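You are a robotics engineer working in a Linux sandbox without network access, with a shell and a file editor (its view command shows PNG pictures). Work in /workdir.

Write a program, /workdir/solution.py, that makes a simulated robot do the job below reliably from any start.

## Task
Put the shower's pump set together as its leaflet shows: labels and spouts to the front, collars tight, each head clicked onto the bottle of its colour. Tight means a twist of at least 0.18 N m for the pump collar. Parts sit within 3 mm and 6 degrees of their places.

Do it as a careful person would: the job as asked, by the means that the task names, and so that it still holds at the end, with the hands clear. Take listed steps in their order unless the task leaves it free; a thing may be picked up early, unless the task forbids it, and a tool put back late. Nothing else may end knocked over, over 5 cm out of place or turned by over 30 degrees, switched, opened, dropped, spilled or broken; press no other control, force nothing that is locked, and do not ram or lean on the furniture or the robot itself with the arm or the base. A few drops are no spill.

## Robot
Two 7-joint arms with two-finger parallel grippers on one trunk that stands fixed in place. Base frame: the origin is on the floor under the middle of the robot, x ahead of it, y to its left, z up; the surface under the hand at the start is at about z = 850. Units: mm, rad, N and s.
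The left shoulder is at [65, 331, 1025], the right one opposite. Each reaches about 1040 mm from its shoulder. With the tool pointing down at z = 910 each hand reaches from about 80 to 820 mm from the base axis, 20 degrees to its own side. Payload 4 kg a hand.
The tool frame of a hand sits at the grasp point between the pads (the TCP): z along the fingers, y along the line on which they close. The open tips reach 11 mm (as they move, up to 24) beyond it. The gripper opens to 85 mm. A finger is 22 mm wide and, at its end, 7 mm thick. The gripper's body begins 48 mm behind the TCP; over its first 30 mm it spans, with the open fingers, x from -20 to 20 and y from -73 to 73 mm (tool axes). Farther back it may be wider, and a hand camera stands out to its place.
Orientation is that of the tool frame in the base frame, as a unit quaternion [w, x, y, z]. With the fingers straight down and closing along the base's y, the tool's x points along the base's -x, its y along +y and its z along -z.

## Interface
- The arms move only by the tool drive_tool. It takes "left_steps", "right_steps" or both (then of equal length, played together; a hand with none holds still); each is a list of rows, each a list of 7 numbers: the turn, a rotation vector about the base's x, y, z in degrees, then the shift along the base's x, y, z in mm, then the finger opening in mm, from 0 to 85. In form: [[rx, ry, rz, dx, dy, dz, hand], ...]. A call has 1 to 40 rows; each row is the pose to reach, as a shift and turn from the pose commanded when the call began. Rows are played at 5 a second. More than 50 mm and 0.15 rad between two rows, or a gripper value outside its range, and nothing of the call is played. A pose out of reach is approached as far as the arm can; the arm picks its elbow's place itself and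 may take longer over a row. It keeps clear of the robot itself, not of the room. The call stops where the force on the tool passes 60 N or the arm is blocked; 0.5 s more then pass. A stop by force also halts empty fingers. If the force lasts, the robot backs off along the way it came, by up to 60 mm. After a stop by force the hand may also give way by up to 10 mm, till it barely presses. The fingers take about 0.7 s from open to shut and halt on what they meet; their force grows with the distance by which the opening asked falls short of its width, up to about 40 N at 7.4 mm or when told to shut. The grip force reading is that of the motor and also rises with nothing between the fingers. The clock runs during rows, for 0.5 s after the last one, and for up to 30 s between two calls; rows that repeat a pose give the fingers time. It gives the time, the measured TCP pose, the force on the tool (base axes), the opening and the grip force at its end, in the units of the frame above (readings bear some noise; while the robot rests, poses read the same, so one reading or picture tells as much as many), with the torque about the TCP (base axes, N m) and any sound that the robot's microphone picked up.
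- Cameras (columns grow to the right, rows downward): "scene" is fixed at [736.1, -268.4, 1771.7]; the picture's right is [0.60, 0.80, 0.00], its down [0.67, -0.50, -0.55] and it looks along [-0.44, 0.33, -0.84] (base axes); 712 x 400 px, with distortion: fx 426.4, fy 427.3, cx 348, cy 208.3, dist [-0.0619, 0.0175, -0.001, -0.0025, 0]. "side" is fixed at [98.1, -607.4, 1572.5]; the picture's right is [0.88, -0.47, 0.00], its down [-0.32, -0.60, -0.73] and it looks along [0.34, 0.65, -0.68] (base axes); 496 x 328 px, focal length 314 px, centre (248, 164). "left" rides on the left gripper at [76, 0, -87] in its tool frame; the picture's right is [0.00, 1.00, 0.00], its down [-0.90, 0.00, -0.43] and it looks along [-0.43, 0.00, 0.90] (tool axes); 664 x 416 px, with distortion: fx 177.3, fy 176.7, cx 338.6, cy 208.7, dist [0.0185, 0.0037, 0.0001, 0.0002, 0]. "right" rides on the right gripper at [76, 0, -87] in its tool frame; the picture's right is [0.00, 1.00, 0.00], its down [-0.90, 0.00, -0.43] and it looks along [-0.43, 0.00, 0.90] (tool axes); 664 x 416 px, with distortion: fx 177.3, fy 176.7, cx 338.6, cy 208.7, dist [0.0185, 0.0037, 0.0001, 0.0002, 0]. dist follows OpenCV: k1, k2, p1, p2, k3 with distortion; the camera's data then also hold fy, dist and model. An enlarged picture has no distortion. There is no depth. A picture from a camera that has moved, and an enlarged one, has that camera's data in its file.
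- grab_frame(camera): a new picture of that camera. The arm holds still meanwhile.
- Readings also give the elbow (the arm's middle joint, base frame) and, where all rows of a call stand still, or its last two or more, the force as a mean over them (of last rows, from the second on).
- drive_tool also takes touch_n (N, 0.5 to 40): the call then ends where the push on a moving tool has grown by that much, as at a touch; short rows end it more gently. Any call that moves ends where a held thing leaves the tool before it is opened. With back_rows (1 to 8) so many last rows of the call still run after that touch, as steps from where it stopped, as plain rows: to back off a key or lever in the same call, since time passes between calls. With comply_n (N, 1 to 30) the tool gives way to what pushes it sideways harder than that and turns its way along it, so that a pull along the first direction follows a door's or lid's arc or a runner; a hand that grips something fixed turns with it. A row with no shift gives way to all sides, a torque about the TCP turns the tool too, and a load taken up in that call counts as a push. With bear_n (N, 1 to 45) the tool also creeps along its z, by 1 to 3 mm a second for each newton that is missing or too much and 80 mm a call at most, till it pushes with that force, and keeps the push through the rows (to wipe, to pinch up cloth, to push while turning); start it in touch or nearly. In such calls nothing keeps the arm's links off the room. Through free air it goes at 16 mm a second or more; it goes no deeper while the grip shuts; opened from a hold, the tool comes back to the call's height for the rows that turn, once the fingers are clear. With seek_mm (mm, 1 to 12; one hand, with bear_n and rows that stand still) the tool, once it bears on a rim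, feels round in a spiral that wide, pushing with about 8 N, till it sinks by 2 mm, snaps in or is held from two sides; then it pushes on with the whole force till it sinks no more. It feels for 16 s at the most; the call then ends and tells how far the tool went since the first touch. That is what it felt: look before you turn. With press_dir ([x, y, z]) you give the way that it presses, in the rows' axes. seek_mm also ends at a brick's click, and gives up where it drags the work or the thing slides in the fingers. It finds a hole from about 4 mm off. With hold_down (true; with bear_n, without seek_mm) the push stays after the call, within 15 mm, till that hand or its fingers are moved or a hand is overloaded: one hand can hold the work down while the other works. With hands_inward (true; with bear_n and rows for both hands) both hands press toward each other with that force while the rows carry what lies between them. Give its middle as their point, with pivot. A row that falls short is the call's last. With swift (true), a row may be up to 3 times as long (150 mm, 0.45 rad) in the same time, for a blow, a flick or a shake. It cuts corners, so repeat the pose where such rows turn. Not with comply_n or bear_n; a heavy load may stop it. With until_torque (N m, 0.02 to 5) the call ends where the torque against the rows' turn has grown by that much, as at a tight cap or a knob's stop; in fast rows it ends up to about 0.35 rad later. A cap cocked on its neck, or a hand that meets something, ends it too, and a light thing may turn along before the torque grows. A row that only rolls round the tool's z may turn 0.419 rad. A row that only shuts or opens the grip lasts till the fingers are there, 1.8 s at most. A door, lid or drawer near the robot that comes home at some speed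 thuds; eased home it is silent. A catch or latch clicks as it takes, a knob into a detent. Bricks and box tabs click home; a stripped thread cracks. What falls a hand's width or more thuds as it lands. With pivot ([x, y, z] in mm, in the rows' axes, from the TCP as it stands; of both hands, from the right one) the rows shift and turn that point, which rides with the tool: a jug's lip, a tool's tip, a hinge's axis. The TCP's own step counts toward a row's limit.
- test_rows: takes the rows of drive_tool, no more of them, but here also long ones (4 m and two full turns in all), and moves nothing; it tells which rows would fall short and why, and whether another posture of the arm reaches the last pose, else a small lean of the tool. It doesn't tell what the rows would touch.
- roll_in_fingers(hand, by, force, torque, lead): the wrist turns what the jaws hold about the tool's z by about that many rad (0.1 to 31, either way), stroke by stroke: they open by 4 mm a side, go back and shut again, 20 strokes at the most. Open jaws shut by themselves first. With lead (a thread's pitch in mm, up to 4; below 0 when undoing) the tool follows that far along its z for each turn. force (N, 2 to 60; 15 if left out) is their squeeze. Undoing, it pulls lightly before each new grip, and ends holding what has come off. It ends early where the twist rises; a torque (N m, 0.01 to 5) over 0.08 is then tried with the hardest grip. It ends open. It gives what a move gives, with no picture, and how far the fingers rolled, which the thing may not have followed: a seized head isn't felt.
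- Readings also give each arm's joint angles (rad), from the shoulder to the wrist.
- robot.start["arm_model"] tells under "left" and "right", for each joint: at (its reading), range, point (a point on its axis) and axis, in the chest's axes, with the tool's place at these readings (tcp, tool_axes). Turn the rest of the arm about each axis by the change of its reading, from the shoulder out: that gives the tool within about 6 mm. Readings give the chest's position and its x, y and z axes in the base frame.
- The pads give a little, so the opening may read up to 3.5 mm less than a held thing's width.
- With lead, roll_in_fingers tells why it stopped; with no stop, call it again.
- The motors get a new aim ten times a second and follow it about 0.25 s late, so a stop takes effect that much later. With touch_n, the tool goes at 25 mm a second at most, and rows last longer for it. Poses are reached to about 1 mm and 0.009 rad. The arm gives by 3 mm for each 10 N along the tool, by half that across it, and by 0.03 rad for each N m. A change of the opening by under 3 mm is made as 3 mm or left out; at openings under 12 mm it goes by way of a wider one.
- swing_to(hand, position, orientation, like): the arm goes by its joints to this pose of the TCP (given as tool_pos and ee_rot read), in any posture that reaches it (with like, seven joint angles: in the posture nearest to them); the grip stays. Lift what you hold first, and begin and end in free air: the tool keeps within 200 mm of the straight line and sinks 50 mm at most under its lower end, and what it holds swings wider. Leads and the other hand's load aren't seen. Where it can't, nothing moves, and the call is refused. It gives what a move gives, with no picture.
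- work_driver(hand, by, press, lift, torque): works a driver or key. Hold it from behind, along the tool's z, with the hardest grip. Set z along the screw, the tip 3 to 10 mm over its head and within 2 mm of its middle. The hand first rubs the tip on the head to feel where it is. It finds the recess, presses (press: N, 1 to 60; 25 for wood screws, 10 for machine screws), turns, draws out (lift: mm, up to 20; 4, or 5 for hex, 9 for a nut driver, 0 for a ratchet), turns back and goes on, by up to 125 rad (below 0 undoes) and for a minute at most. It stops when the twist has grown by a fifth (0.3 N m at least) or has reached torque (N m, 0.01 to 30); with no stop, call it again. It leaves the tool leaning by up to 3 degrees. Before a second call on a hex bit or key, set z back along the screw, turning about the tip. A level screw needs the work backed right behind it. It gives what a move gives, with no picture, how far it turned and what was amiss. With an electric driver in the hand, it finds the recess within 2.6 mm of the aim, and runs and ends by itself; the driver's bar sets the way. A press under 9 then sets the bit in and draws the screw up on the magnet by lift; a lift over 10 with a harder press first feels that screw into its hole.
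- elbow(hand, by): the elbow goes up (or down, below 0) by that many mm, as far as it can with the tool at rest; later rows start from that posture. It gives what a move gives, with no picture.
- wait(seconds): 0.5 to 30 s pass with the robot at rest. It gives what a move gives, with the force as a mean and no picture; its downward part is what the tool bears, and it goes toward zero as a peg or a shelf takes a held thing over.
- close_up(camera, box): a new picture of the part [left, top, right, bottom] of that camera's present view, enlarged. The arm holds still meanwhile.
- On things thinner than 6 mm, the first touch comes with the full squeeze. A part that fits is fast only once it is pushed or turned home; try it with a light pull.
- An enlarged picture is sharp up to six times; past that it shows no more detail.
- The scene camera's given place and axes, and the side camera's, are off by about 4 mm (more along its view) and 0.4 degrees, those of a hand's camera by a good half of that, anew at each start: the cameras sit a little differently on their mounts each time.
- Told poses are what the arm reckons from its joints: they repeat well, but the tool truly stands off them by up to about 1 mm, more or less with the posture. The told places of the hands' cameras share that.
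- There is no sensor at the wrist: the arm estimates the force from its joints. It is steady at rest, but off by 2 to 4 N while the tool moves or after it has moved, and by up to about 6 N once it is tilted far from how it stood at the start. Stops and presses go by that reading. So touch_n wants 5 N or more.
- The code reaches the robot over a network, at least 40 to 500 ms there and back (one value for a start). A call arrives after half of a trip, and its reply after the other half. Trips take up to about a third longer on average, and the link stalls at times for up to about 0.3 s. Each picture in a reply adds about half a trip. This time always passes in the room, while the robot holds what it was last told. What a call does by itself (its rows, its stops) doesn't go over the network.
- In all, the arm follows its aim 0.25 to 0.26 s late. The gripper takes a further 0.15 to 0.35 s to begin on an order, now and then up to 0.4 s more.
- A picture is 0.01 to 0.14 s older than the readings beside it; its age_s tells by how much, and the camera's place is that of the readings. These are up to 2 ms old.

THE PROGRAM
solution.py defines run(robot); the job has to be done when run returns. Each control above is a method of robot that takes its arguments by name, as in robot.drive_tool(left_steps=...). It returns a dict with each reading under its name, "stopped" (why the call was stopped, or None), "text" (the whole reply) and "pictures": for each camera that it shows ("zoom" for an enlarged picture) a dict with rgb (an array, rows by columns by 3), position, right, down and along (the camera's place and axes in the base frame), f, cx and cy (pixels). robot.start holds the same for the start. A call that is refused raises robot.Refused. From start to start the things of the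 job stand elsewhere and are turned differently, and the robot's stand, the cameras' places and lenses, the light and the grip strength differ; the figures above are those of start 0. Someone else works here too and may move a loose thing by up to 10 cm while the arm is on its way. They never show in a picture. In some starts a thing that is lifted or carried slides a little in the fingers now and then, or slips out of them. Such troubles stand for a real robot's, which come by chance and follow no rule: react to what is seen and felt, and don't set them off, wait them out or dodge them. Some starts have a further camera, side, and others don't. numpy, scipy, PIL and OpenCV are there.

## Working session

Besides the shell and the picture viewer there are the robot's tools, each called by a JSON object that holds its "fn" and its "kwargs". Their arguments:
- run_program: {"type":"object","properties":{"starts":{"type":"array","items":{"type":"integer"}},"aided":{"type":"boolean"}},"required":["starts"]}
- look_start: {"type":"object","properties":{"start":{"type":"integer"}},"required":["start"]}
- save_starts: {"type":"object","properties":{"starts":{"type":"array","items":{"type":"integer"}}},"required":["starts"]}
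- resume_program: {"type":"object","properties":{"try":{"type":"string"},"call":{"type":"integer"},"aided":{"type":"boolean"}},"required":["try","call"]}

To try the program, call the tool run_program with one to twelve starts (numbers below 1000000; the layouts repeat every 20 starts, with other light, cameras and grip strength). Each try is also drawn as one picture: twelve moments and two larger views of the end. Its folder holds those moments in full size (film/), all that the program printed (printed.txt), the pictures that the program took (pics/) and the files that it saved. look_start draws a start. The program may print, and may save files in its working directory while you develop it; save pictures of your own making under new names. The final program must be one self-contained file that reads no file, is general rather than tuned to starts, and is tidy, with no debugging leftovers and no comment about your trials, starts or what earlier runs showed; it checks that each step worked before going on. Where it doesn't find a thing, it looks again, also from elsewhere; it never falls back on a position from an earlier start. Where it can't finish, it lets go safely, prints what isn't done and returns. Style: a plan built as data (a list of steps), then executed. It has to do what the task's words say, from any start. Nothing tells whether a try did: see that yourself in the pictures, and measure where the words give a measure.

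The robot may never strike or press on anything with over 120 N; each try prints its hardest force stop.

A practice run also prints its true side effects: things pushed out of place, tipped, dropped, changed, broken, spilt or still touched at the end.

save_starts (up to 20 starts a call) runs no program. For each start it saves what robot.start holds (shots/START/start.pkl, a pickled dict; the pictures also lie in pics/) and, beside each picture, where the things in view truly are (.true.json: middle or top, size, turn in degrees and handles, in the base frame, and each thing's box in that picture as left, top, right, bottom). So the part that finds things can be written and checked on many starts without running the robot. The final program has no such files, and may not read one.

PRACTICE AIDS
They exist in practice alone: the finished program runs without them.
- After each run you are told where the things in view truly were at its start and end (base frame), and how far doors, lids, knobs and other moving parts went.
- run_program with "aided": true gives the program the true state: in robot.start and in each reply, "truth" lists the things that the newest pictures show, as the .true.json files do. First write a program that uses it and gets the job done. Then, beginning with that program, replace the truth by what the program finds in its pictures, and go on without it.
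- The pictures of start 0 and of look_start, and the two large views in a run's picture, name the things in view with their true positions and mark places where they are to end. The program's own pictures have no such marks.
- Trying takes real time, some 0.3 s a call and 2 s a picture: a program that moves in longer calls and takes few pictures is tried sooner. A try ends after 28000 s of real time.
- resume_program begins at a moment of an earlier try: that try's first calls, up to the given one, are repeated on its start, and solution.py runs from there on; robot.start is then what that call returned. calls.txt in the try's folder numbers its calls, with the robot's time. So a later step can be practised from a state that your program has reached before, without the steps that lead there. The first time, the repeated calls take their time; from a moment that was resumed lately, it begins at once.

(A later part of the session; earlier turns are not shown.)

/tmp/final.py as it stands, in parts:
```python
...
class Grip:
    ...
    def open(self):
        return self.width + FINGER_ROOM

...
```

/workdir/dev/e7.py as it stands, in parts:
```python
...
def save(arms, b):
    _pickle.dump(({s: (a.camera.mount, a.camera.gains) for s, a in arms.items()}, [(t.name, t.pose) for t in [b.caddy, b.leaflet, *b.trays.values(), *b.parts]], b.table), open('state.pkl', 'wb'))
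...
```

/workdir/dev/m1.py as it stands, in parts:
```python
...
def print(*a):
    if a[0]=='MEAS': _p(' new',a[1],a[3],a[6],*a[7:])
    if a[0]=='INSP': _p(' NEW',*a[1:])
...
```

```bash
cd /workdir; sed -n 66,168p runs/035_start48/out.txt | grep -vE "^slide" | cut -c1-170 | head -60; cat dev/m1.py; ls runs/035_start48 | head -30
```

```text
grasp left 1.1 108 [ -0.     0.   124.53] lean [-0. -0.] yaw 90.0
   # 56 drive l  t 110.9 [481.4, 290.3, 1020.7] F [1.1, -0.2, 0.1] Tz -0.11 op 34.3 0.1 j7 0.264 
   # 57 drive l  t 112.0 [481.4, 290.2, 1020.6] F [0.9, 0.0, -0.1] Tz -0.11 op 34.3 0.0 j7 0.264 
   # 58 pic left [real 156 cpu 28]
PICK orange bottle [481.83 289.98 855.61] lean [0.06 0.01] yaw -90.0 moved [ 0.04 -0.47 -0.05] 0.82
   # 59 drive l {'touch_n': 8} t 115.4 [482.0, 290.5, 979.7] F [-0.4, 2.4, 0.1] Tz 0.0 op 34.3 0.0 j7 0.298 
   # 60 drive l  t 117.7 [481.9, 290.4, 979.9] F [-0.7, 2.6, 0.3] Tz 0.0 op 24.7 22.3 j7 0.298 
   # 61 drive l  t 119.6 [481.8, 290.3, 1025.0] F [-2.1, 1.8, -1.8] Tz -0.11 op 24.7 22.6 j7 0.264 
   # 62 drive l  t 121.3 [481.5, 290.2, 1120.0] F [-0.8, -0.1, -1.7] Tz -0.04 op 24.7 22.2 j7 0.195 
   # 63 drive l  t 125.1 [442.7, -54.5, 1119.4] F [-0.5, 1.5, -0.9] Tz -0.08 op 24.7 22.9 j7 1.258 
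   # 64 pic left [real 169 cpu 29]
   # 65 pic right [real 170 cpu 29]
MEAS orange bottle hold [ 0.25 -0.05 -0.42] [-0.47  0.03  0.  ] base [-0.79 -0.47 -0.7 ] off [0.03 0.1  0.36] [0.85 0.83 0.9  0.85]
   # 66 drive l {'touch_n': 8} t 131.9 [442.1, -54.6, 1020.7] F [-0.4, 1.2, 0.4] Tz -0.07 op 24.7 22.0 j7 1.288 
   # 67 pic left [real 179 cpu 30]
   # 68 pic right [real 180 cpu 30]
MEAS orange bottle hold [-0.33  0.16  0.44] [0.28 0.22 0.  ] base [-0.06  0.18 -0.5 ] off [0.15 0.11 0.33] [0.81 0.8  0.86 0.83]
   # 69 drive l  t 134.6 [442.2, -55.4, 1020.3] F [-1.3, 1.7, -0.7] Tz -0.13 op 24.7 22.1 j7 1.283 
   # 70 drive l  t 135.6 [441.3, -54.8, 1019.1] F [-1.1, 1.4, -1.1] Tz -0.07 op 24.7 22.3 j7 1.281 
homed 1 [ 0.02 -0.03  0.  ] [-0.46  0.32  0.  ]
   # 71 drive l {'touch_n': 6} t 137.4 [441.3, -55.2, 1016.4] F [0.5, 1.5, -0.5] Tz -0.06 op 24.7 22.0 j7 1.293 stopped in row 6 (left hand): touch
DOWN orange bottle [ 0.22 -0.29 22.98]
   # 72 drive l {'touch_n': 6} t 139.1 [441.3, -55.4, 1016.2] F [0.0, 1.9, -0.9] Tz -0.03 op 24.7 22.2 j7 1.29 stopped in row 4 (left hand): touch
DOWN orange bottle [ 0.08 -0.29 22.78]
   # 73 drive l {'touch_n': 8} t 140.4 [441.4, -53.7, 1021.4] F [-1.8, 3.2, -1.3] Tz -0.01 op 24.7 22.7 j7 1.29 
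   # 74 pic left [real 191 cpu 31]
   # 75 pic right [real 192 cpu 31]
MEAS orange bottle hold [ 0.18 -0.02 -0.01] [-0.29 -1.31  0.  ] base [ 0.09  0.2  -0.33] off [0.07 0.03 0.3 ] [0.82 0.8  0.86 0.83]
   # 76 drive l  t 143.2 [441.8, -53.5, 1020.8] F [-0.8, 0.5, -0.3] Tz 0.02 op 24.7 22.0 j7 1.302 
   # 77 drive l  t 144.1 [441.8, -53.2, 1018.8] F [-2.0, 1.8, 0.4] Tz 0.02 op 24.7 21.7 j7 1.304 
   # 78 drive l  t 145.0 [442.7, -53.5, 1020.2] F [-0.3, 2.0, -1.1] Tz -0.02 op 24.7 22.6 j7 1.302 
   # 79 drive l  t 145.9 [442.1, -53.7, 1019.3] F [-0.6, 1.9, 0.0] Tz 0.01 op 24.7 22.0 j7 1.304 
homed 3 [-0.08  0.03  0.  ] [ 0.26 -0.71  0.  ]
   # 80 drive l {'touch_n': 6} t 147.7 [442.0, -53.9, 1016.8] F [-1.4, 2.7, 0.5] Tz 0.05 op 24.7 22.2 j7 1.302 stopped in row 5 (left hand): touch
DOWN orange bottle [-0.33  0.04 23.39]
   # 81 drive l {'touch_n': 6} t 149.3 [441.8, -54.3, 1016.3] F [-2.1, 2.7, 1.0] Tz 0.08 op 24.7 22.2 j7 1.3 stopped in row 5 (left hand): touch
DOWN orange bottle [-0.52 -0.37 22.89]
   # 82 drive l {'touch_n': 8} t 150.7 [442.2, -54.3, 1021.8] F [-1.9, 1.9, -1.5] Tz 0.06 op 24.7 22.5 j7 1.297 
   # 83 pic left [real 204 cpu 32]
   # 84 pic right [real 205 cpu 32]
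MEAS orange bottle hold [ 0.09  0.02 -0.  ] [ 0.07 -1.61  0.  ] base [ 0.22 -0.03 -0.22] off [-0.14  0.17  0.01] [0.82 0.81 0.87 0.82]
   # 85 drive l  t 153.6 [443.7, -53.7, 1021.1] F [-3.9, 1.4, 0.8] Tz 0.07 op 24.7 22.7 j7 1.311 
   # 86 drive l  t 154.6 [442.7, -53.5, 1019.0] F [-0.7, -1.0, -0.6] Tz -0.01 op 24.7 22.3 j7 1.311 
   # 87 drive l  t 155.5 [442.9, -53.5, 1019.7] F [-0.9, 0.4, -1.7] Tz -0.02 op 24.7 22.4 j7 1.311 
   # 88 drive l  t 156.4 [442.4, -54.6, 1019.0] F [-2.0, -0.1, -1.7] Tz 0.0 op 24.7 22.4 j7 1.309 
   # 89 drive l  t 157.3 [442.5, -54.4, 1019.6] F [-1.8, 1.1, -0.9] Tz -0.02 op 24.7 22.2 j7 1.309 
homed 4 [-0.06 -0.34  0.  ] [-0.77 -0.2   0.  ]
   # 90 drive l {'touch_n': 6} t 159.2 [442.4, -53.9, 1016.6] F [-3.7, 0.2, -0.3] Tz 0.0 op 24.7 22.5 j7 1.309 stopped in row 6 (left hand): touch
DOWN orange bottle [ 0.29  0.22 23.21]
   # 91 drive l {'touch_n': 6} t 160.9 [442.6, -54.0, 1016.1] F [-2.6, 1.3, -1.3] Tz -0.01 op 24.7 22.8 j7 1.309 stopped in row 5 (left hand): touch
DOWN orange bottle [ 0.78 -0.28 22.71]
   # 92 drive l {'touch_n': 8} t 162.2 [442.8, -53.9, 1022.5] F [-0.7, 3.0, 0.1] Tz -0.14 op 24.7 22.2 j7 1.304 
   # 93 pic left [real 218 cpu 34]
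   # 94 pic right [real 219 cpu 34]
MEAS orange bottle hold [ 0.09 -0.   -0.06] [-0.1  -0.98 -0.  ] base [ 0.11 -0.04 -0.1 ] off [-0.26  0.21 -0.1 ] [0.83 0.81 0.87 0.83]
   # 95 drive l  t 165.1 [441.9, -53.2, 1020.2] F [-0.9, 1.4, -1.2] Tz -0.08 op 24.7 22.5 j7 1.319 
   # 96 drive l  t 166.0 [441.7, -53.1, 1019.1] F [-0.5, 2.2, -0.6] Tz -0.06 op 24.7 22.1 j7 1.319 
homed 1 [-0.31 -0.04  0.  ] [0.06 0.07 0.  ]
   # 97 drive l {'touch_n': 6} t 167.8 [442.2, -53.4, 1016.8] F [0.3, 2.3, 0.8] Tz -0.01 op 24.7 22.8 j7 1.319 stopped in row 6 (left hand): touch
DOWN orange bottle [-0.61 -0.34 23.5 ]
# replay of measure + inspect with the skew carried along
from lib import *
import re
def checkpoint(*a,**k): pass
def dbg(*a): pass
def dbg2(*a): pass
run='/workdir/runs/'+sys.argv[1]; last=int(sys.argv[2]) if len(sys.argv)>2 else 9999
log=pickle.load(open(run+'/log.pkl','rb')); V,_,_=load(run); V={v.call:v for v in V}
ev=[];n=0
for l in open(run+'/out.txt'):
    m=re.match(r'   # (\d+) ',l)
    if m: n=int(m[1])
    elif l.startswith(('MEAS','INSP')) and n<=last: ev.append((n,l[:4],l.strip(),step))
    elif l.startswith('STEP'): step=l.split()[1]
skew={'left':np.zeros(3),'right':np.zeros(3)}
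def setup(f,n):
    R={}
    for e in log[:n+1]: R.update(e[2])
    for h,a in f.scout.arms.items(): a.readings=R; a.camera.skew=skew[h]; a.aim=a.pose
    def look(a,p,w):
        v=[V[k] for k in (n-1,n) if V[k].side==a.side][0]; import copy; v=copy.copy(v); v.camera=a.camera; return v
    Arm.look=look
_p=print
def print(*a):
    if a[0]=='MEAS': _p(' new',a[1],a[3],a[6],*a[7:])
    if a[0]=='INSP': _p(' NEW',*a[1:])
import lib; lib.checkpoint,lib.dbg,lib.dbg2,lib.print=checkpoint,dbg,dbg2,print
for n,k,l,step in ev:
    try:
        if k=='MEAS':
            f,j=U_(open(f'{run}/me{n:04d}.pkl','rb')).load(); setup(f,n); _p(n,'old',l[l.index('off'):]); f.measure(j)
            for h,a in f.scout.arms.items(): skew[h]=a.camera.skew
        else:
            setup(f,n); _p(n,'OLD',l[5:]); f.inspect(j,j.rest if step=='insert' else 0)
    except Trouble as t: _p('TROUBLE',t)
calls.txt
cp0055.pkl
cp0123.pkl
cp0191.pkl
cp0307.pkl
cp0329.pkl
cp0351.pkl
cp0375.pkl
cp0397.pkl
cp0434.pkl
cp0455.pkl
cp0479.pkl
cp0499.pkl
cp0520.pkl
cp0543.pkl
cp0552.pkl
cp0577.pkl
cp0586.pkl
cp0609.pkl
cp0618.pkl
cp0640.pkl
cp0647.pkl
cp0670.pkl
cp0677.pkl
cp0697.pkl
cp0704.pkl
cp0728.pkl
cp0751.pkl
d0034_leaflet.jpg
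d0058_pick_orange_bottle.jpg
```

```bash
cd /workdir; cat src/20_shapes.py; cat dev/lib.py; cat dev/rec.py
```

```text
# ---------------------------------------------------------------------------
# The shapes of the kit. Each origin is the middle of the foot; the front is -y.
# ---------------------------------------------------------------------------

POCKETS = {"orange": (-76, 24), "green": (0, 24), "blue": (76, 24)}
FUNNEL_SOCKET, BRUSH_SOCKET = (-40, -34), (45, -34)
CADDY_FLOOR, TRAY_FLOOR, NOMINAL_TABLE = 16.0, 5.0, 850.0


def post(x, y, low, high, radius):
    return Rod((x, y, low), (x, y, high), radius)


def caddy_shape():
    solids, edges = [Block((-120, -60, 0), (120, 60, CADDY_FLOOR), 2)], []
    for (x, y), top, outer, inner in ((FUNNEL_SOCKET, 40, 10.3, 4.9), (BRUSH_SOCKET, 44, 11.8, 6.4)):
        solids.append(post(x, y, CADDY_FLOOR, top, outer))
        edges += [ring(top, outer, x, y), ring(top, inner, x, y)]
    for x, y in POCKETS.values():
        edges += [rectangle(x, y, 41.7, half, half) for half in (26.85, 32.7)]
        for side in (-1, 1):
            solids.append(Block((x + side * 26.85, y - 32.7, 16), (x + side * 32.7, y + 32.7, 41.7)))
            solids.append(Block((x - 32.7, y + side * 26.85, 16), (x + 32.7, y + side * 32.7, 41.7)))
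    return Shape(solids, edges, tolerance=0.1)


def tray_shape(holders):
    solids = [Block((-125, -130, 0), (125, 130, TRAY_FLOOR))]
    for side in (-1, 1):
        solids.append(Block((side * 122, -130, 0), (side * 125, 130, 9)))
        solids.append(Block((-125, side * 127, 0), (125, side * 130, 9)))
    solids += [post(x, y, TRAY_FLOOR, top, radius) for x, y, top, radius in holders]
    rims = [ring(top, radius, x, y, 3.0) for x, y, top, radius in holders]
    return Shape(solids, [rectangle(0, 0, z, 124.8, 129.8, 5.0) for z in (0, 9)] + rims)


def tip_of(opening):
    """How far the finger tips reach beyond the TCP; they swing on links of 57.5 mm."""
    return np.sqrt(57.5**2 - (opening / 2 - 5.7) ** 2) - 33.6


@functools.lru_cache(maxsize=64)
def gripper_shape(opening):
    """The hand in its tool frame: palm, wrist, plug, camera and both fingers."""
    tip, y = tip_of(opening), opening / 2 - 0.1
    solids = [
        Block((-20, -43, -102), (20, 43, -48)),
        Rod(-200, -101, 39),
        Block((-57, -16, -120), (-28, 16, -82)),
        Block((38, -8, -127), (70, 8, -100)),
        Block((63, -15, -116), (98, 15, -82)),
        Block((30, -47, -170), (80, 47, -143)),
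    ]
    edges = []
    for s in (-1, 1):
        solids += [
            Block((-11, s * y, tip - 37.5), (11, s * (y + 6.7), tip)),
            Block((-7.5, s * (y + 6), tip - 38), (7.5, s * (y + 13.8), tip - 5)),
            Block((-17, s * (y + 2), tip - 56), (17, s * (y + 16), tip - 37)),
            Block((-19.5, s * 8, -50), (19.5, s * (y + 16), tip - 56)),
            Rod((0, s * (y + 26), tip - 48), (0, s * (58 + y / 6), -62 - y / 2), 10),
        ]
        edges += [
            line((-10.5, s * y, tip - 8), (-10.5, s * y, tip - 28)),
            line((11, s * (y + 1.5), tip - 2.95), (11, s * (y + 6), tip - 2.95), step=0.25),
            line((11, s * (y + 6.7), tip - 3), (11, s * (y + 6.7), tip - 20)),
            line((11, s * (y + 1.58), tip - 4), (11, s * (y + 1.58), tip - 28)),
        ]
    return Shape(solids, edges, outlined=False, tolerance=0.0)


CADDY = caddy_shape()
SMALL_PARTS_TRAY = tray_shape(
    [(-42, y, 13, 9.8) for y in (92, 37, -18)]
    + [(-92, y, 11, 9.8) for y in (92, 38, -16)]
    + [(95, y, 11, 3.6) for y in (89, 21, -47)]
)
TALL_PARTS_TRAY = tray_shape(
    [(-1, y, 35, 6.3) for y in (-90, -28, 34)] + [(-80, -68.5, 26, 7), (-79, 20.5, 32, 9)]
)
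LEAFLET_LEAN = turn(y=30.5)
LEAFLET = Shape(
    [Placed(Block((0, -212, 0), (6, 212, 303)), LEAFLET_LEAN)],
    [polygon(carry(LEAFLET_LEAN, [(0, -212, 0), (0, 212, 0), (0, 212, 303), (0, -212, 303)]), 6.0)],
    outlined=False,
)
BOTTLE = Shape(
    [Block((-25.85, -25.85, 0), (25.85, 25.85, 97.6), 5.7), Rod(97.6, 113.5, 12.4)],
    [ring(113.5, 12.3, step=2), ring(113.5, 9.6, step=2), ring(97.8, 12.7, step=2)],
)
BARREL = Shape(
    [Rod(108.1, 110.1, 12.1), Rod(69.5, 108.1, 9), Rod(62, 69.5, 2.6, 9), Rod(0, 62, 2.6)],
    [ring(110.1, 12.1), ring(108.1, 12.1), ring(110.1, 6.55), ring(69.5, 9), ring(0, 2.6)],
)
SPRING = Shape(
    [Rod(0.5, 21.2, 5.85)],
    [ring(0.5, 5.85), ring(21.2, 5.85, step=0.6), ring(21.2, 4.85, step=0.6)],
    hints=[(-0.7, ring(z, 5.5, step=0.6)) for z in (-2.5, 24.2)] + [(0.5, ring(z, 5.85)) for z in span(3, 19, 2)],
)
PISTON = Shape(
    [Rod(0, 0.8, 5.3, 6.05), Rod(0.8, 10, 6.05), Rod(10, 43.1, 4.1), Rod(43.1, 44, 4.1, 3.35)],
    [ring(0.8, 6.05, step=0.8), ring(10, 6.05, step=0.8), ring(43.1, 4.1), ring(44, 3.35, step=0.5)],
)
COLLAR = Shape(
    [Rod(0, 13.6, 15.9), Rod(13.6, 16.9, 15.9, 15), Rod(16.9, 21, 15, 7.6)],
    [ring(0, 15.9), ring(0, 13), ring(16.9, 15), ring(21, 4.75, step=0.6)],
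)
HEAD = Shape(
    [
        Rod(0, 16.5, 11),
        Rod(16.5, 18, 11, 9.5),
        Rod((0, -8, 13), (0, -30, 12), 3.8, 3.7),
        Rod((0, -30, 12), (0, -37.3, 8), 3.7, 3.3),
    ],
    [ring(0, 11), ring(0, 4.7, step=0.6), ring(16.5, 11), ring(18, 9.5)],
)
FUNNEL = Shape(
    [Rod(46, 55.7, 21.1), Rod(25.5, 46, 4.2, 21.1), Rod(0, 25.5, 4.2)],
    [ring(55.7, 21.1), ring(55.7, 18.4), ring(46, 21.1), ring(0, 4.2)],
)
BRUSH = Shape(
    [Rod(71, 104, 10.35), Rod(58, 71, 1.2), Rod(0, 58, 5.9)],
    [ring(104, 10.25), ring(71, 10.35), ring(58, 5.9), ring(0, 5.9)],
)
import sys,glob,pickle,json,time,os
sys.path.insert(0,'/workdir')
from PIL import Image
from mont import mont
exec(compile(''.join(open(f).read() for f in sorted(glob.glob('/workdir/src/*.py'))),'ALL','exec'))
np.set_printoptions(precision=2,suppress=True,linewidth=200)
def load(run):
    log=pickle.load(open(run+'/log.pkl','rb')); files=sorted(glob.glob(run+'/pics/*zoom.png'),key=lambda f:int(os.path.basename(f).split('_')[0])); R=dict(log[0][2]); cams={}
    def pose(h):
        p=shift(*R[h+'_tool_pos']); p[:3,:3]=Rotation.from_quat(np.roll(R[h+'_ee_rot'],-1)).as_matrix(); return p
    for h in('left','right'): cams[h]=Camera(inv(pose(h))@picture_pose(R['pictures'][h]))
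    V=[];truth=R.get('truth')
    for i,e in enumerate(log[1:],1):
        n,a,r=e[:3]; R.update(r)
        if n=='close_up':
            p=dict(r['pictures']['zoom']); p['rgb']=cv2.imdecode(p['png'],1) if 'png' in p else np.array(Image.open(files[len(V)]).convert('RGB')); h=a['camera']
            if h not in cams: V.append(None); continue
            t=picture_pose(p)@inv(cams[h].told); t[:3,3]=R[h+'_tool_pos']; v=View(p,cams[h],t,R[h+'_opening']); v.side=h; v.call=i; v.opening=R[h+'_opening']; v.truth=r.get('truth'); V.append(v)
    return V,cams,truth
def draw(v,items,size=330,crop=True,pad=15):
    """items: list of (shape,pose[,others])"""
    U=[v.project(carry(it[1],Outline(v,*it).points)) for it in items]; uv=np.vstack(U)
    if not len(uv): return Image.new('RGB',(size,size))
    if crop:
        lo,hi=uv.min(0)-pad,uv.max(0)+pad; c=(lo+hi)/2; k=size/max(hi-lo); M=np.array([[k,0,size/2-k*c[0]],[0,k,size/2-k*c[1]]]); im=cv2.warpAffine(v.rgb,M,(size,size),flags=cv2.INTER_CUBIC)
    else: k=1; M=np.eye(3)[:2]; im=v.rgb.copy()
    for u,col in zip(U,itertools.cycle([(0,255,255),(255,0,255),(255,255,0)])):
        for p in u*k+M[:,2]: im[int(round(p[1])),int(round(p[0]))]=col
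    return Image.fromarray(im)
SURVEYS=sorted(glob.glob('/workdir/runs/00[78]_*'))
def dimfit(make,d0,sig,obs,pose_spread=(1,1,0,0,0,0),rounds=3,reaches=(5,3,3)):
    """obs: list of (views,pose). Fits dims by keeping the sample count fixed (make must give equal counts)."""
    d=np.array(d0,float); obs=[list(o) for o in obs]
    for it in range(rounds):
        sh=make(d); sens=[make(d+np.eye(len(d))[k]*1e-4) for k in range(len(d))]; H=np.diag(1/np.square(sig)); g=H@(d-d0); allr=[]
        for o in obs:
            o[1],_=align(o[0],sh,o[1],1,pose_spread,reaches=reaches); T=o[1]; R=[];J=[]
            for v in o[0]:
                P,t,ok=sh.contour(T,v.eye); ok&=v.frames(v.project(P)); ok[ok]=~v.hand.hides(v.tool,P[ok],v.eye,.3); ok[ok]=~sh.hides(T,P[ok],v.eye); ol=Outline(v,sh,T)
                if not ol.count: continue
                ol.match(inv(v.pose)@T,reaches[min(it,len(reaches)-1)])
                f=lambda s,T:np.sum((v.project(s.contour(T,v.eye)[0][ok])-ol.matches)*ol.normals,1)[ol.matched]
                r=f(sh,T); R.append(r); J.append(np.array([(f(s,T)-r)/1e-4 for s in sens]+[(f(sh,nudged(T,np.eye(6)[k]*1e-4))-r)/1e-4 for k in range(6) if pose_spread[k]]).T)
            if not R: continue
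            r=np.concatenate(R);J=np.vstack(J); w=1/(1+(r/(2 if it<2 else 1))**2)**2; A=J.T@(J*w[:,None]); b=J.T@(w*r); n=len(d); K=A[:n,n:]@inv(A[n:,n:]+1e-3*np.eye(len(A)-n))
            H+=A[:n,:n]-K@A[n:,:n]; g+=b[:n]-K@b[n:]; allr.append(r)
        d=d-np.linalg.solve(H,g)
    return d,np.median(abs(np.concatenate(allr))),obs
def loadcal(run):
    V,cams,T=load(run); c,things,table=pickle.load(open(run+'/state.pkl','rb'))
    for h in cams: cams[h].mount,cams[h].gains=c[h]
    return V,things,T
def toolat(run,call,h):
    R={}
    for e in pickle.load(open(run+'/log.pkl','rb'))[:call+1]: R.update(e[2])
    p=shift(*R[h+'_tool_pos']); p[:3,:3]=Rotation.from_quat(np.roll(R[h+'_ee_rot'],-1)).as_matrix(); return p,R[h+'_opening']
def dots(v,P,col=(0,255,255)):
    im=v.rgb.copy(); uv=v.project(P)
    for p in uv[v.frames(uv)]: im[int(round(p[1])),int(round(p[0]))]=col
    return Image.fromarray(im)
def plane(v,T,u,w,ur,wr,k=4,g=10,o=(0,0,0)):
    """rectify plane spanned by local axes u (right), w (up) of pose T"""
    a,b=np.meshgrid(np.arange(*ur,1/k),np.arange(wr[1],wr[0],-1/k)); P=carry(T,a[...,None]*np.array(u)+b[...,None]*np.array(w)+o)
    im=cv2.remap(v.rgb,np.float32(v.project(P)),None,cv2.INTER_CUBIC); im=np.uint8(255*(im/255)**.6); ov=im.copy()
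    for x in range(int(np.ceil(ur[0]/g))*g,int(ur[1]),g): X=int((x-ur[0])*k); cv2.line(ov,(X,0),(X,9999),(0,255,255)); cv2.putText(im,str(x),(X-8,10),0,.35,(0,0,255))
    for z in range(int(np.ceil(wr[0]/g))*g,int(wr[1]),g): Y=int((wr[1]-z)*k); cv2.line(ov,(0,Y),(9999,Y),(0,255,255)); cv2.putText(im,str(z),(0,Y+3),0,.35,(0,0,255))
    return Image.fromarray(cv2.addWeighted(im,.75,ov,.25,0))
def facing(v,T):
    d=carry(inv(T),v.eye); return unit(np.array([-d[1],d[0],0]))
class U_(pickle.Unpickler):
    def persistent_load(s,k): return {} if k in('robot','readings') else globals()[k]
def loadcp(run,n=None):
    fs=sorted(glob.glob(run+'/cp*.pkl')); f=fs[0] if n is None else [x for x in fs if int(x[-8:-4])<=n][-1]
    return U_(open(f,'rb')).load()
def loadrun(run):
    V,cams,T=load(run); sc=loadcp(run)[0]
    for h in cams: cams[h].mount,cams[h].gains=sc.arms[h].camera.mount,sc.arms[h].camera.gains
    return {v.call:v for v in V if v},sc.bench
def fmt(p): return f"{p[:3,3]} lean {turn_vector(turn_onto(UP,p[:3,2]))[:2]} yaw {heading(p[:,0]):.1f}"


# ---- development wrapper: records every call ----
import pickle as _pickle, sys as _sys, traceback as _tb, time as _time, json as _json, builtins as _b
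np.set_printoptions(precision=2, suppress=True, linewidth=200)
_T0 = _time.time(); _R = [None]; _OUT = [None]
def now(): return f'[real {_time.time() - _T0:.0f} cpu {_time.process_time():.0f}]'
def print(*a, **k):
    _b.print(*a, **k, file=_OUT[0])
    if a and isinstance(a[0], str) and len(a) == 1 and _OUT[0] and 'end' not in k: _b.print(f'#{len(_R[0].log) - 1}', a[0][:170])
def fmt(p): return f"{p[:3,3]} lean {turn_vector(turn_onto(UP,p[:3,2]))[:2]} yaw {heading(p[:,0]):.1f}"
def dbg2(name, items):
    ims = {}
    for k, (o, seen) in enumerate(items):
        v = o.view; first = id(v) not in ims; im = ims.setdefault(id(v), v.rgb.copy())
        uv = v.pixels(carry(seen, o.points)); uv = np.rint(uv[v.frames(uv)]).astype(int); im[uv[:, 1], uv[:, 0]] = (0, 255, 255) if first else (255, 0, 255)
    cv2.imwrite(f'd{len(_R[0].log) - 1:04d}_{name.replace(" ", "_")}.jpg', np.hstack(list(ims.values()))[..., ::-1], [cv2.IMWRITE_JPEG_QUALITY, 93, cv2.IMWRITE_JPEG_SAMPLING_FACTOR, 0x111111])
def dbg(name, items): dbg2(name, [(Outline(*it), inv(it[0].pose) @ it[2]) for it in items])
class _P(_pickle.Pickler):
    def persistent_id(s, o):
        if isinstance(o, _Rec): return 'robot'
        if isinstance(o, dict) and 'left_tool_pos' in o: return 'readings'
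        if isinstance(o, (Shape, type)) or callable(o) and hasattr(o, '__globals__'):
            for k, v in globals().items():
                if v is o: return k
class _U(_pickle.Unpickler):
    def persistent_load(s, k): return s.extra[k] if k in s.extra else globals()[k]
def checkpoint(robot, *state, name='cp'):
    with open(f'{name}{len(robot.log) - 1:04d}.pkl', 'wb') as f: _P(f).dump(state)
def devretry(fitter, plan, what, attempts):
    try: retry(what, attempts)
    except Trouble as t:
        print(str(t)); fitter.hands.put_back(); bad = {plan[0].joint}
        for s in plan[1:]:
            if s.joint in bad or s.joint.base in bad or (plan[0].joint.base and str(s.joint).split()[-2:] == str(plan[0].joint).split()[-2:]): bad.add(s.joint); plan.remove(s)
def restore(robot, *state):
    if not robot.src: return None
    u = _U(open(f'/workdir/runs/{robot.src}/cp{robot.n:04d}.pkl', 'rb')); R = dict(robot.start); R.update(robot.wait(seconds=0.5)); u.extra = {'robot': robot, 'readings': R}
    st = u.load()
    for a in st[0].arms.values(): a.camera.__dict__.setdefault('skew', np.zeros(3))
    if not hasattr(st[1], 'stiff'):
        st[1].stiff = set(); new = []
        for s in st[2]:
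            new.append(s)
            if s.action == 'click': new.append(Step('straighten', s.joint))
            elif s.joint.part.split()[-1] in ('bottle', 'barrel', 'piston', 'brush', 'funnel'): new.append(Step('settle', s.joint))
        st[2][:] = new
    return st
class _Rec:
    def __init__(s, robot):
        s._r = robot; s.start = robot.start; s.Refused = robot.Refused; s.src = None
        if robot.start['t'] > 0.5:
            s.src, s.n = _json.load(open('/workdir/dev/resume.json')); s.start = s._fill(_pickle.load(open(f'/workdir/runs/{s.src}/log.pkl', 'rb'))[0][2])
        s.log = [('start', {}, s._strip(s.start))]
    def _fill(s, r):
        q = dict(r); q['pictures'] = {a: dict(b, rgb=cv2.imdecode(b['png'], 1)) for a, b in r.get('pictures', {}).items()}; return q
    def _strip(s, r):
        q = dict(r); q['pictures'] = {a: {'png': cv2.imencode('.png', np.asarray(b['rgb'], np.uint8))[1], **{x: y for x, y in b.items() if x != 'rgb'}} for a, b in r.get('pictures', {}).items()}; return q
    def __getattr__(s, n):
        def f(**k):
            try: r = getattr(s._r, n)(**k)
            except s.Refused as e:
                s.log.append((n, k, {'refused': str(e)})); print('   #', len(s.log) - 1, n, 'REFUSED', e); raise
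            s.log.append((n, k, s._strip(r)))
            if n in ('close_up', 'grab_frame'): print('   #', len(s.log) - 1, 'pic', k['camera'], now())
            elif n == 'test_rows': print('   #', len(s.log) - 1, n, r['text'][:300])
            else:
                h = k.get('hand') or ('left' if 'left_steps' in k else 'right')
                x = ' | '.join(l for l in r['text'].split('\n') if not l.startswith(('left_', 'right_', 'chest', 't:', 'left joints', 'right joints')))
                print('   #', len(s.log) - 1, n[:5], h[0], {a: b for a, b in k.items() if 'steps' not in a and a not in ('hand', 'like', 'position', 'orientation')} or '', 't', r.get('t'), r[h + '_tool_pos'], 'F', r[h + '_wrist_force'], 'Tz', r[h + '_ft_torque'][2], 'op', r[h + '_opening'], r[h + '_finger_force'], 'j7', r[h + '_joint angles'][6], x.replace('the force on the tool changed by as much as was asked; the commanded pose now lies on the row\'s line, as far along as the tool got', 'touch'))
            return r
        return f
_run = run
def run(robot):
    _R[0] = r = _Rec(robot); _OUT[0] = open('out.txt', 'w', buffering=1)
    try: _run(r)
    except Exception: _tb.print_exc(file=_OUT[0]); _b.print(_tb.format_exc()[-600:])
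    finally: print('END', now()); _pickle.dump(r.log, open('log.pkl', 'wb')); _OUT[0].close()
```

```bash
cd /workdir; cat src/30_vision.py | sed -n 1,250p
```

```text
# ---------------------------------------------------------------------------
# Pictures, and how shapes are fitted to them.
# ---------------------------------------------------------------------------

EDGE_DIRECTIONS = 8
TRAY_GREY = 120.0

# Ranges of hue, saturation and value, once the trays' grey is balanced to TRAY_GREY.
TINTS = {
    "orange": ((12, 36), (0.68, 1), (0.42, 9)),
    "amber": ((22, 48), (0.57, 1), (0.56, 9)),
    "green": ((85, 160), (0.28, 1), (0.12, 9)),
    "blue": ((195, 245), (0.38, 1), (0.15, 9)),
    "yellow": ((35, 60), (0.68, 1), (0.2, 9)),
    "red": ((-20, 14), (0.48, 1), (0.15, 9)),
    "purple": ((255, 310), (0.35, 1), (0.1, 9)),
    "white": ((-40, 320), (0, 0.22), (0.56, 9)),
    "paper": ((-40, 320), (0, 0.3), (0.3, 9)),
    "grey": ((-40, 320), (0, 0.28), (0.15, 9)),
    "black": ((-40, 320), (0, 0.5), (0, 0.29)),
}


def picture_pose(picture):
    pose = shift(*picture["position"])
    axes = np.array([picture["right"], picture["down"], picture["along"]]).T
    pose[:3, :3] = Rotation.from_matrix(axes).as_matrix()
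    return pose


def sample(image, pixels):
    column, row = np.moveaxis(np.rint(pixels).astype(int), -1, 0)
    return image[np.clip(row, 0, image.shape[0] - 1), np.clip(column, 0, image.shape[1] - 1)]


class Camera:
    """A hand camera: its mount as told and as measured, and its white balance.

    The skew is how far, as it watches the other hand work, it sees things off where that hand sees them.
    """

    def __init__(self, told):
        self.told = self.mount = told
        self.gains = np.ones(3, np.float32)
        self.skew = np.zeros(3)


class View:
    """A close-up, with the pose and the opening that the hand had then."""

    def __init__(self, picture, camera, tool, opening):
        self.rgb, self.focus = np.asarray(picture["rgb"], np.uint8), float(picture["f"])
        self.centre = np.array([picture["cx"], picture["cy"]]) - 0.5
        self.camera, self.tool = camera, tool
        self.hand = gripper_shape(round(float(np.clip(opening, 0, 85.5)), 1))

    @property
    def pose(self):
        return self.tool @ self.camera.mount

    @property
    def eye(self):
        return self.pose[:3, 3]

    def pixels(self, seen):
        return seen[..., :2] / np.maximum(seen[..., 2:], 1.0) * self.focus + self.centre

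    def project(self, points):
        return self.pixels(carry(inv(self.pose), points))

    def scale(self, point):
        """Pixels per mm at the point."""
        return self.focus / np.maximum(carry(inv(self.pose), point)[..., 2], 1.0)

    def frames(self, pixels):
        return np.all((pixels > 3) & (pixels < np.array(self.rgb.shape[1::-1]) - 4), -1)

    def silhouette(self, shape, pose):
        mask = np.zeros(self.rgb.shape[:2], np.uint8)
        seen = inv(self.pose) @ pose
        for corners in shape.corners:
            points = carry(seen, corners)
            if points[:, 2].min() > 5:
                cv2.fillConvexPoly(mask, cv2.convexHull(np.int32(8 * self.pixels(points))), 1, shift=3)
        return mask

    def tint(self, name):
        """For each pixel, how much it looks like that colour, or like coiled wire."""
        colours = cv2.GaussianBlur(self.rgb * self.camera.gains, (0, 0), 0.6)
        if name == "wire":
            grey = np.log(colours.mean(2) + 40)
            ridges = cv2.morphologyEx(grey, cv2.MORPH_TOPHAT, cv2.getStructuringElement(cv2.MORPH_ELLIPSE, (5, 5)))
            return np.clip(4 * cv2.GaussianBlur(np.clip((ridges - 0.05) / 0.06, 0, 1), (0, 0), 2.0), 0, 1)
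        hsv = cv2.cvtColor(colours / 255, cv2.COLOR_RGB2HSV)
        hsv[..., 0] = (hsv[..., 0] + 40) % 360 - 40
        low, high = np.array(TINTS[name], float).T
        return cv2.inRange(hsv, low, high) / np.float32(255)

    @functools.lru_cache(maxsize=10)
    def slopes(self):
        image = cv2.GaussianBlur(np.sqrt(self.rgb.astype(np.float32) + 8) * 20, (0, 0), 1.0)
        return cv2.Sobel(image, -1, 1, 0) / 8, cv2.Sobel(image, -1, 0, 1) / 8

    @functools.lru_cache(maxsize=10)
    def edge_gaps(self):
        """For each pixel and direction, the distance to the nearest edge that runs that way."""
        gx, gy = self.slopes()
        xx, yy, xy = (gx * gx).sum(2), (gy * gy).sum(2), (gx * gy).sum(2)
        angle, strength = 0.5 * np.arctan2(2 * xy, xx - yy), 50 * np.sqrt(xx + yy)
        dx, dy = (np.int16(strength * part(angle)) for part in (np.cos, np.sin))
        edges = cv2.Canny(dx, dy, 110, 220, L2gradient=True) > 0
        ways = np.arange(EDGE_DIRECTIONS, dtype=np.float32) * np.float32(np.pi / EDGE_DIRECTIONS)
        blanks = [np.uint8(~(edges & (abs(np.cos(angle - way)) > 0.93))) for way in ways]
        return np.dstack([cv2.distanceTransform(blank, cv2.DIST_L2, 3).clip(0, 99) for blank in blanks])


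class Outline:
    """Those edges of a shape that one view shows, and their matches in the picture."""

    def __init__(self, view, shape, pose, others=()):
        points, tangents, shown = shape.contour(pose, view.eye)
        shown &= view.frames(view.project(points))
        hand = [] if shape is view.hand else [(view.hand, view.tool)]
        for body, place in [*hand, *others]:
            shown[shown] = ~body.hides(place, points[shown], view.eye, 0.3)
        shown[shown] = ~shape.hides(pose, points[shown], view.eye)
        self.view, self.count, self.votes = view, int(shown.sum()), shape.votes[shown]
        self.points, self.tangents = carry(inv(pose), points[shown]), tangents[shown] @ pose[:3, :3]
        self.doubt = np.hypot(1.0, shape.tolerance * view.scale(points[shown]))

    def trace(self, seen):
        """Pixels and normals of the edges, for a pose of the shape in the camera's frame."""
        pixels = self.view.pixels(carry(seen, self.points))
        way = unit(self.view.pixels(carry(seen, self.points + 0.1 * self.tangents)) - pixels)
        return pixels, way[:, ::-1] * (-1, 1)

    def agreement(self, pose, shifts, slack):
        """For each shift of the pose, how many samples lie within the slack (mm) of an edge."""
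        normals = self.trace(inv(self.view.pose) @ pose)[1]
        way = np.rint(np.arctan2(normals[:, 1], normals[:, 0]) / np.pi * EDGE_DIRECTIONS).astype(int)
        pixels = self.view.project(carry(pose, self.points) + shifts[:, None])
        gaps = self.view.edge_gaps()
        column, row = np.moveaxis(np.clip(np.rint(pixels), 0, np.array(gaps.shape[1::-1]) - 1).astype(int), -1, 0)
        reach = np.maximum(1.5, slack * self.view.scale(carry(pose, self.points)))
        return np.exp(-0.5 * (gaps[row, column, way % EDGE_DIRECTIONS] / reach) ** 2) @ self.votes

    def match(self, seen, reach):
        """Looks for an edge on either side of each sample, up to that many pixels away."""
        pixels, self.normals = self.trace(seen)
        steps = np.arange(-reach - 1, reach + 1.1, 0.5)
        probes = np.float32(pixels[:, None] + self.normals[:, None] * steps[:, None])
        gx, gy = (cv2.remap(slope, probes, None, cv2.INTER_LINEAR) for slope in self.view.slopes())
        nx, ny = self.normals[:, None, :1], self.normals[:, None, 1:]
        across, along = norm(gx * nx + gy * ny, axis=2), norm(gy * nx - gx * ny, axis=2)
        here = across[:, 2:-2]
        peaks = (here > across[:, 1:-3]) & (here >= across[:, 3:-1]) & (here > np.maximum(1.5, 2 * along[:, 2:-2]))
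        merit = peaks * np.sqrt(here) * np.exp(-2 * (steps[2:-2] / reach) ** 2)
        each, best = np.arange(self.count), merit.argmax(1) + 2
        before, at, after = (across[each, best + k] for k in (-2, 0, 2))
        offsets = steps[best] + np.clip(0.5 * (before - after) / (before - 2 * at + after - 1e-9), -0.5, 0.5)
        self.matches = pixels + self.normals * offsets[:, None]
        self.matched = (merit.max(1) > 0) & (self.votes == 1)

    def misses(self, seen):
        pixels = self.view.pixels(carry(seen, self.points))
        return (np.sum((pixels - self.matches) * self.normals, 1) / self.doubt)[self.matched]


def fit(outlines, seen_at, spread, reaches=(8, 5, 3, 3)):
    """The changes that lay the outlines onto their pictures' edges.

    seen_at gives, for a vector of changes, each shape's pose in its camera's frame;
    spread tells how large each change is expected to be.
    """
    spread = np.asarray(spread, float)
    axes = np.diag(spread)[spread > 0]
    shown = [index for index, outline in enumerate(outlines) if outline.count]
    amounts = np.zeros(len(axes))

    def misses(amounts):
        poses = seen_at(amounts @ axes)
        return np.concatenate([[], *(outlines[index].misses(poses[index]) for index in shown)])

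    for reach in reaches:
        poses = seen_at(amounts @ axes)
        for index in shown:
            outlines[index].match(poses[index], reach)
        now, step = misses(amounts), np.zeros(len(axes))
        slopes = np.array([(misses(amounts + 1e-4 * way) - now) / 1e-4 for way in np.eye(len(axes))])
        for _ in range(8):
            weights = 0.5 / (1 + ((now + step @ slopes) / (reach / 4)) ** 2) ** 2
            weighted = slopes * weights
            step = -np.linalg.solve(weighted @ slopes.T + np.eye(len(axes)), weighted @ now + amounts)
        amounts = amounts + step
    return amounts @ axes


def nudged(pose, change, pivot=(0, 0, 0)):
    """The pose shifted and turned in its parent's axes, about a point of its own."""
    centre = carry(pose, pivot)
    return shift(*(centre + change[:3])) @ turn(*change[3:6]) @ shift(*-centre) @ pose


def upended(shape, pose):
    return pose @ nudged(np.eye(4), (0, 0, 0, 0, 180, 0), shape.middle)


def support(outlines, pose):
    """The share of the outlines that lies on edges of the pictures."""
    hits = sum(outline.agreement(pose, np.zeros((1, 3)), 0.4)[0] for outline in outlines if outline.count)
    return hits / max(12, sum(outline.votes.clip(0).sum() for outline in outlines))


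def tint_peaks(views, marks, rests, low, high, step, count, tints=None):
    """The poses over a rectangle at which the marks fall best on their tints in all views.

    A mark is a tint, a weight and points; a rest is a pose over the base frame's origin.
    """
    pad = int(max(norm(points, axis=1).max() for _, _, points in marks) / step) + 2
    columns, rows = (int((b - a) / step) + 1 for a, b in zip(low, high))
    cells = grid(np.arange(-pad, columns + pad), np.arange(-pad, rows + pad), [0]) * step + (*low, 0)
    tints = tints or {tint: [view.tint(tint) for view in views] for tint, _, _ in marks}

    @functools.lru_cache(maxsize=None)
    def layer(tint, height):
        total, seen = 0.0, 0.3
        for view, mask in zip(views, tints[tint]):
            pixels = view.project(cells + UP * height)
            shown = view.frames(pixels)
            total, seen = total + shown * sample(mask, pixels), seen + shown
        return np.float32(total / seen).reshape(columns + 2 * pad, rows + 2 * pad)

    scores = np.zeros((len(rests), columns, rows), np.float32)
    for score, rest in zip(scores, rests):
        for tint, weight, points in marks:
            for i, j, k in np.rint(carry(rest, points) / step).astype(int) + (pad, pad, 0):
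                score += weight / len(points) * layer(tint, k * step)[i : i + columns, j : j + rows]
    best, peaks, clear = scores.max(0), [], int(10 / step) + 1
    for _ in range(count):
        i, j = np.unravel_index(best.argmax(), best.shape)
        peaks.append((best[i, j], shift(low[0] + i * step, low[1] + j * step) @ rests[scores[:, i, j].argmax()]))
        best[max(0, i - clear) : i + clear + 1, max(0, j - clear) : j + clear + 1] = -9
    return peaks


def coverage(views, evidence, shape, pose):
    """The evidence within a shape's silhouettes, and their area, both in square mm."""
    middle, sums = carry(pose, shape.middle), np.array([0.0, 1.0])
    for view, weights in zip(views, evidence):
        mask = view.silhouette(shape, pose)
```

```bash
cd /workdir; ls runs/035_start48/d00[5-9]* ; rm -f v/*.png; python -c "
from PIL import Image
im=Image.open('runs/035_start48/d0068_meas_orange_bottle.jpg'); print(im.size); im.save('v/a.png')"
```

```text
runs/035_start48/d0058_pick_orange_bottle.jpg
runs/035_start48/d0065_meas_orange_bottle.jpg
runs/035_start48/d0068_meas_orange_bottle.jpg
runs/035_start48/d0075_meas_orange_bottle.jpg
runs/035_start48/d0084_meas_orange_bottle.jpg
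runs/035_start48/d0094_meas_orange_bottle.jpg
(1328, 415)
```

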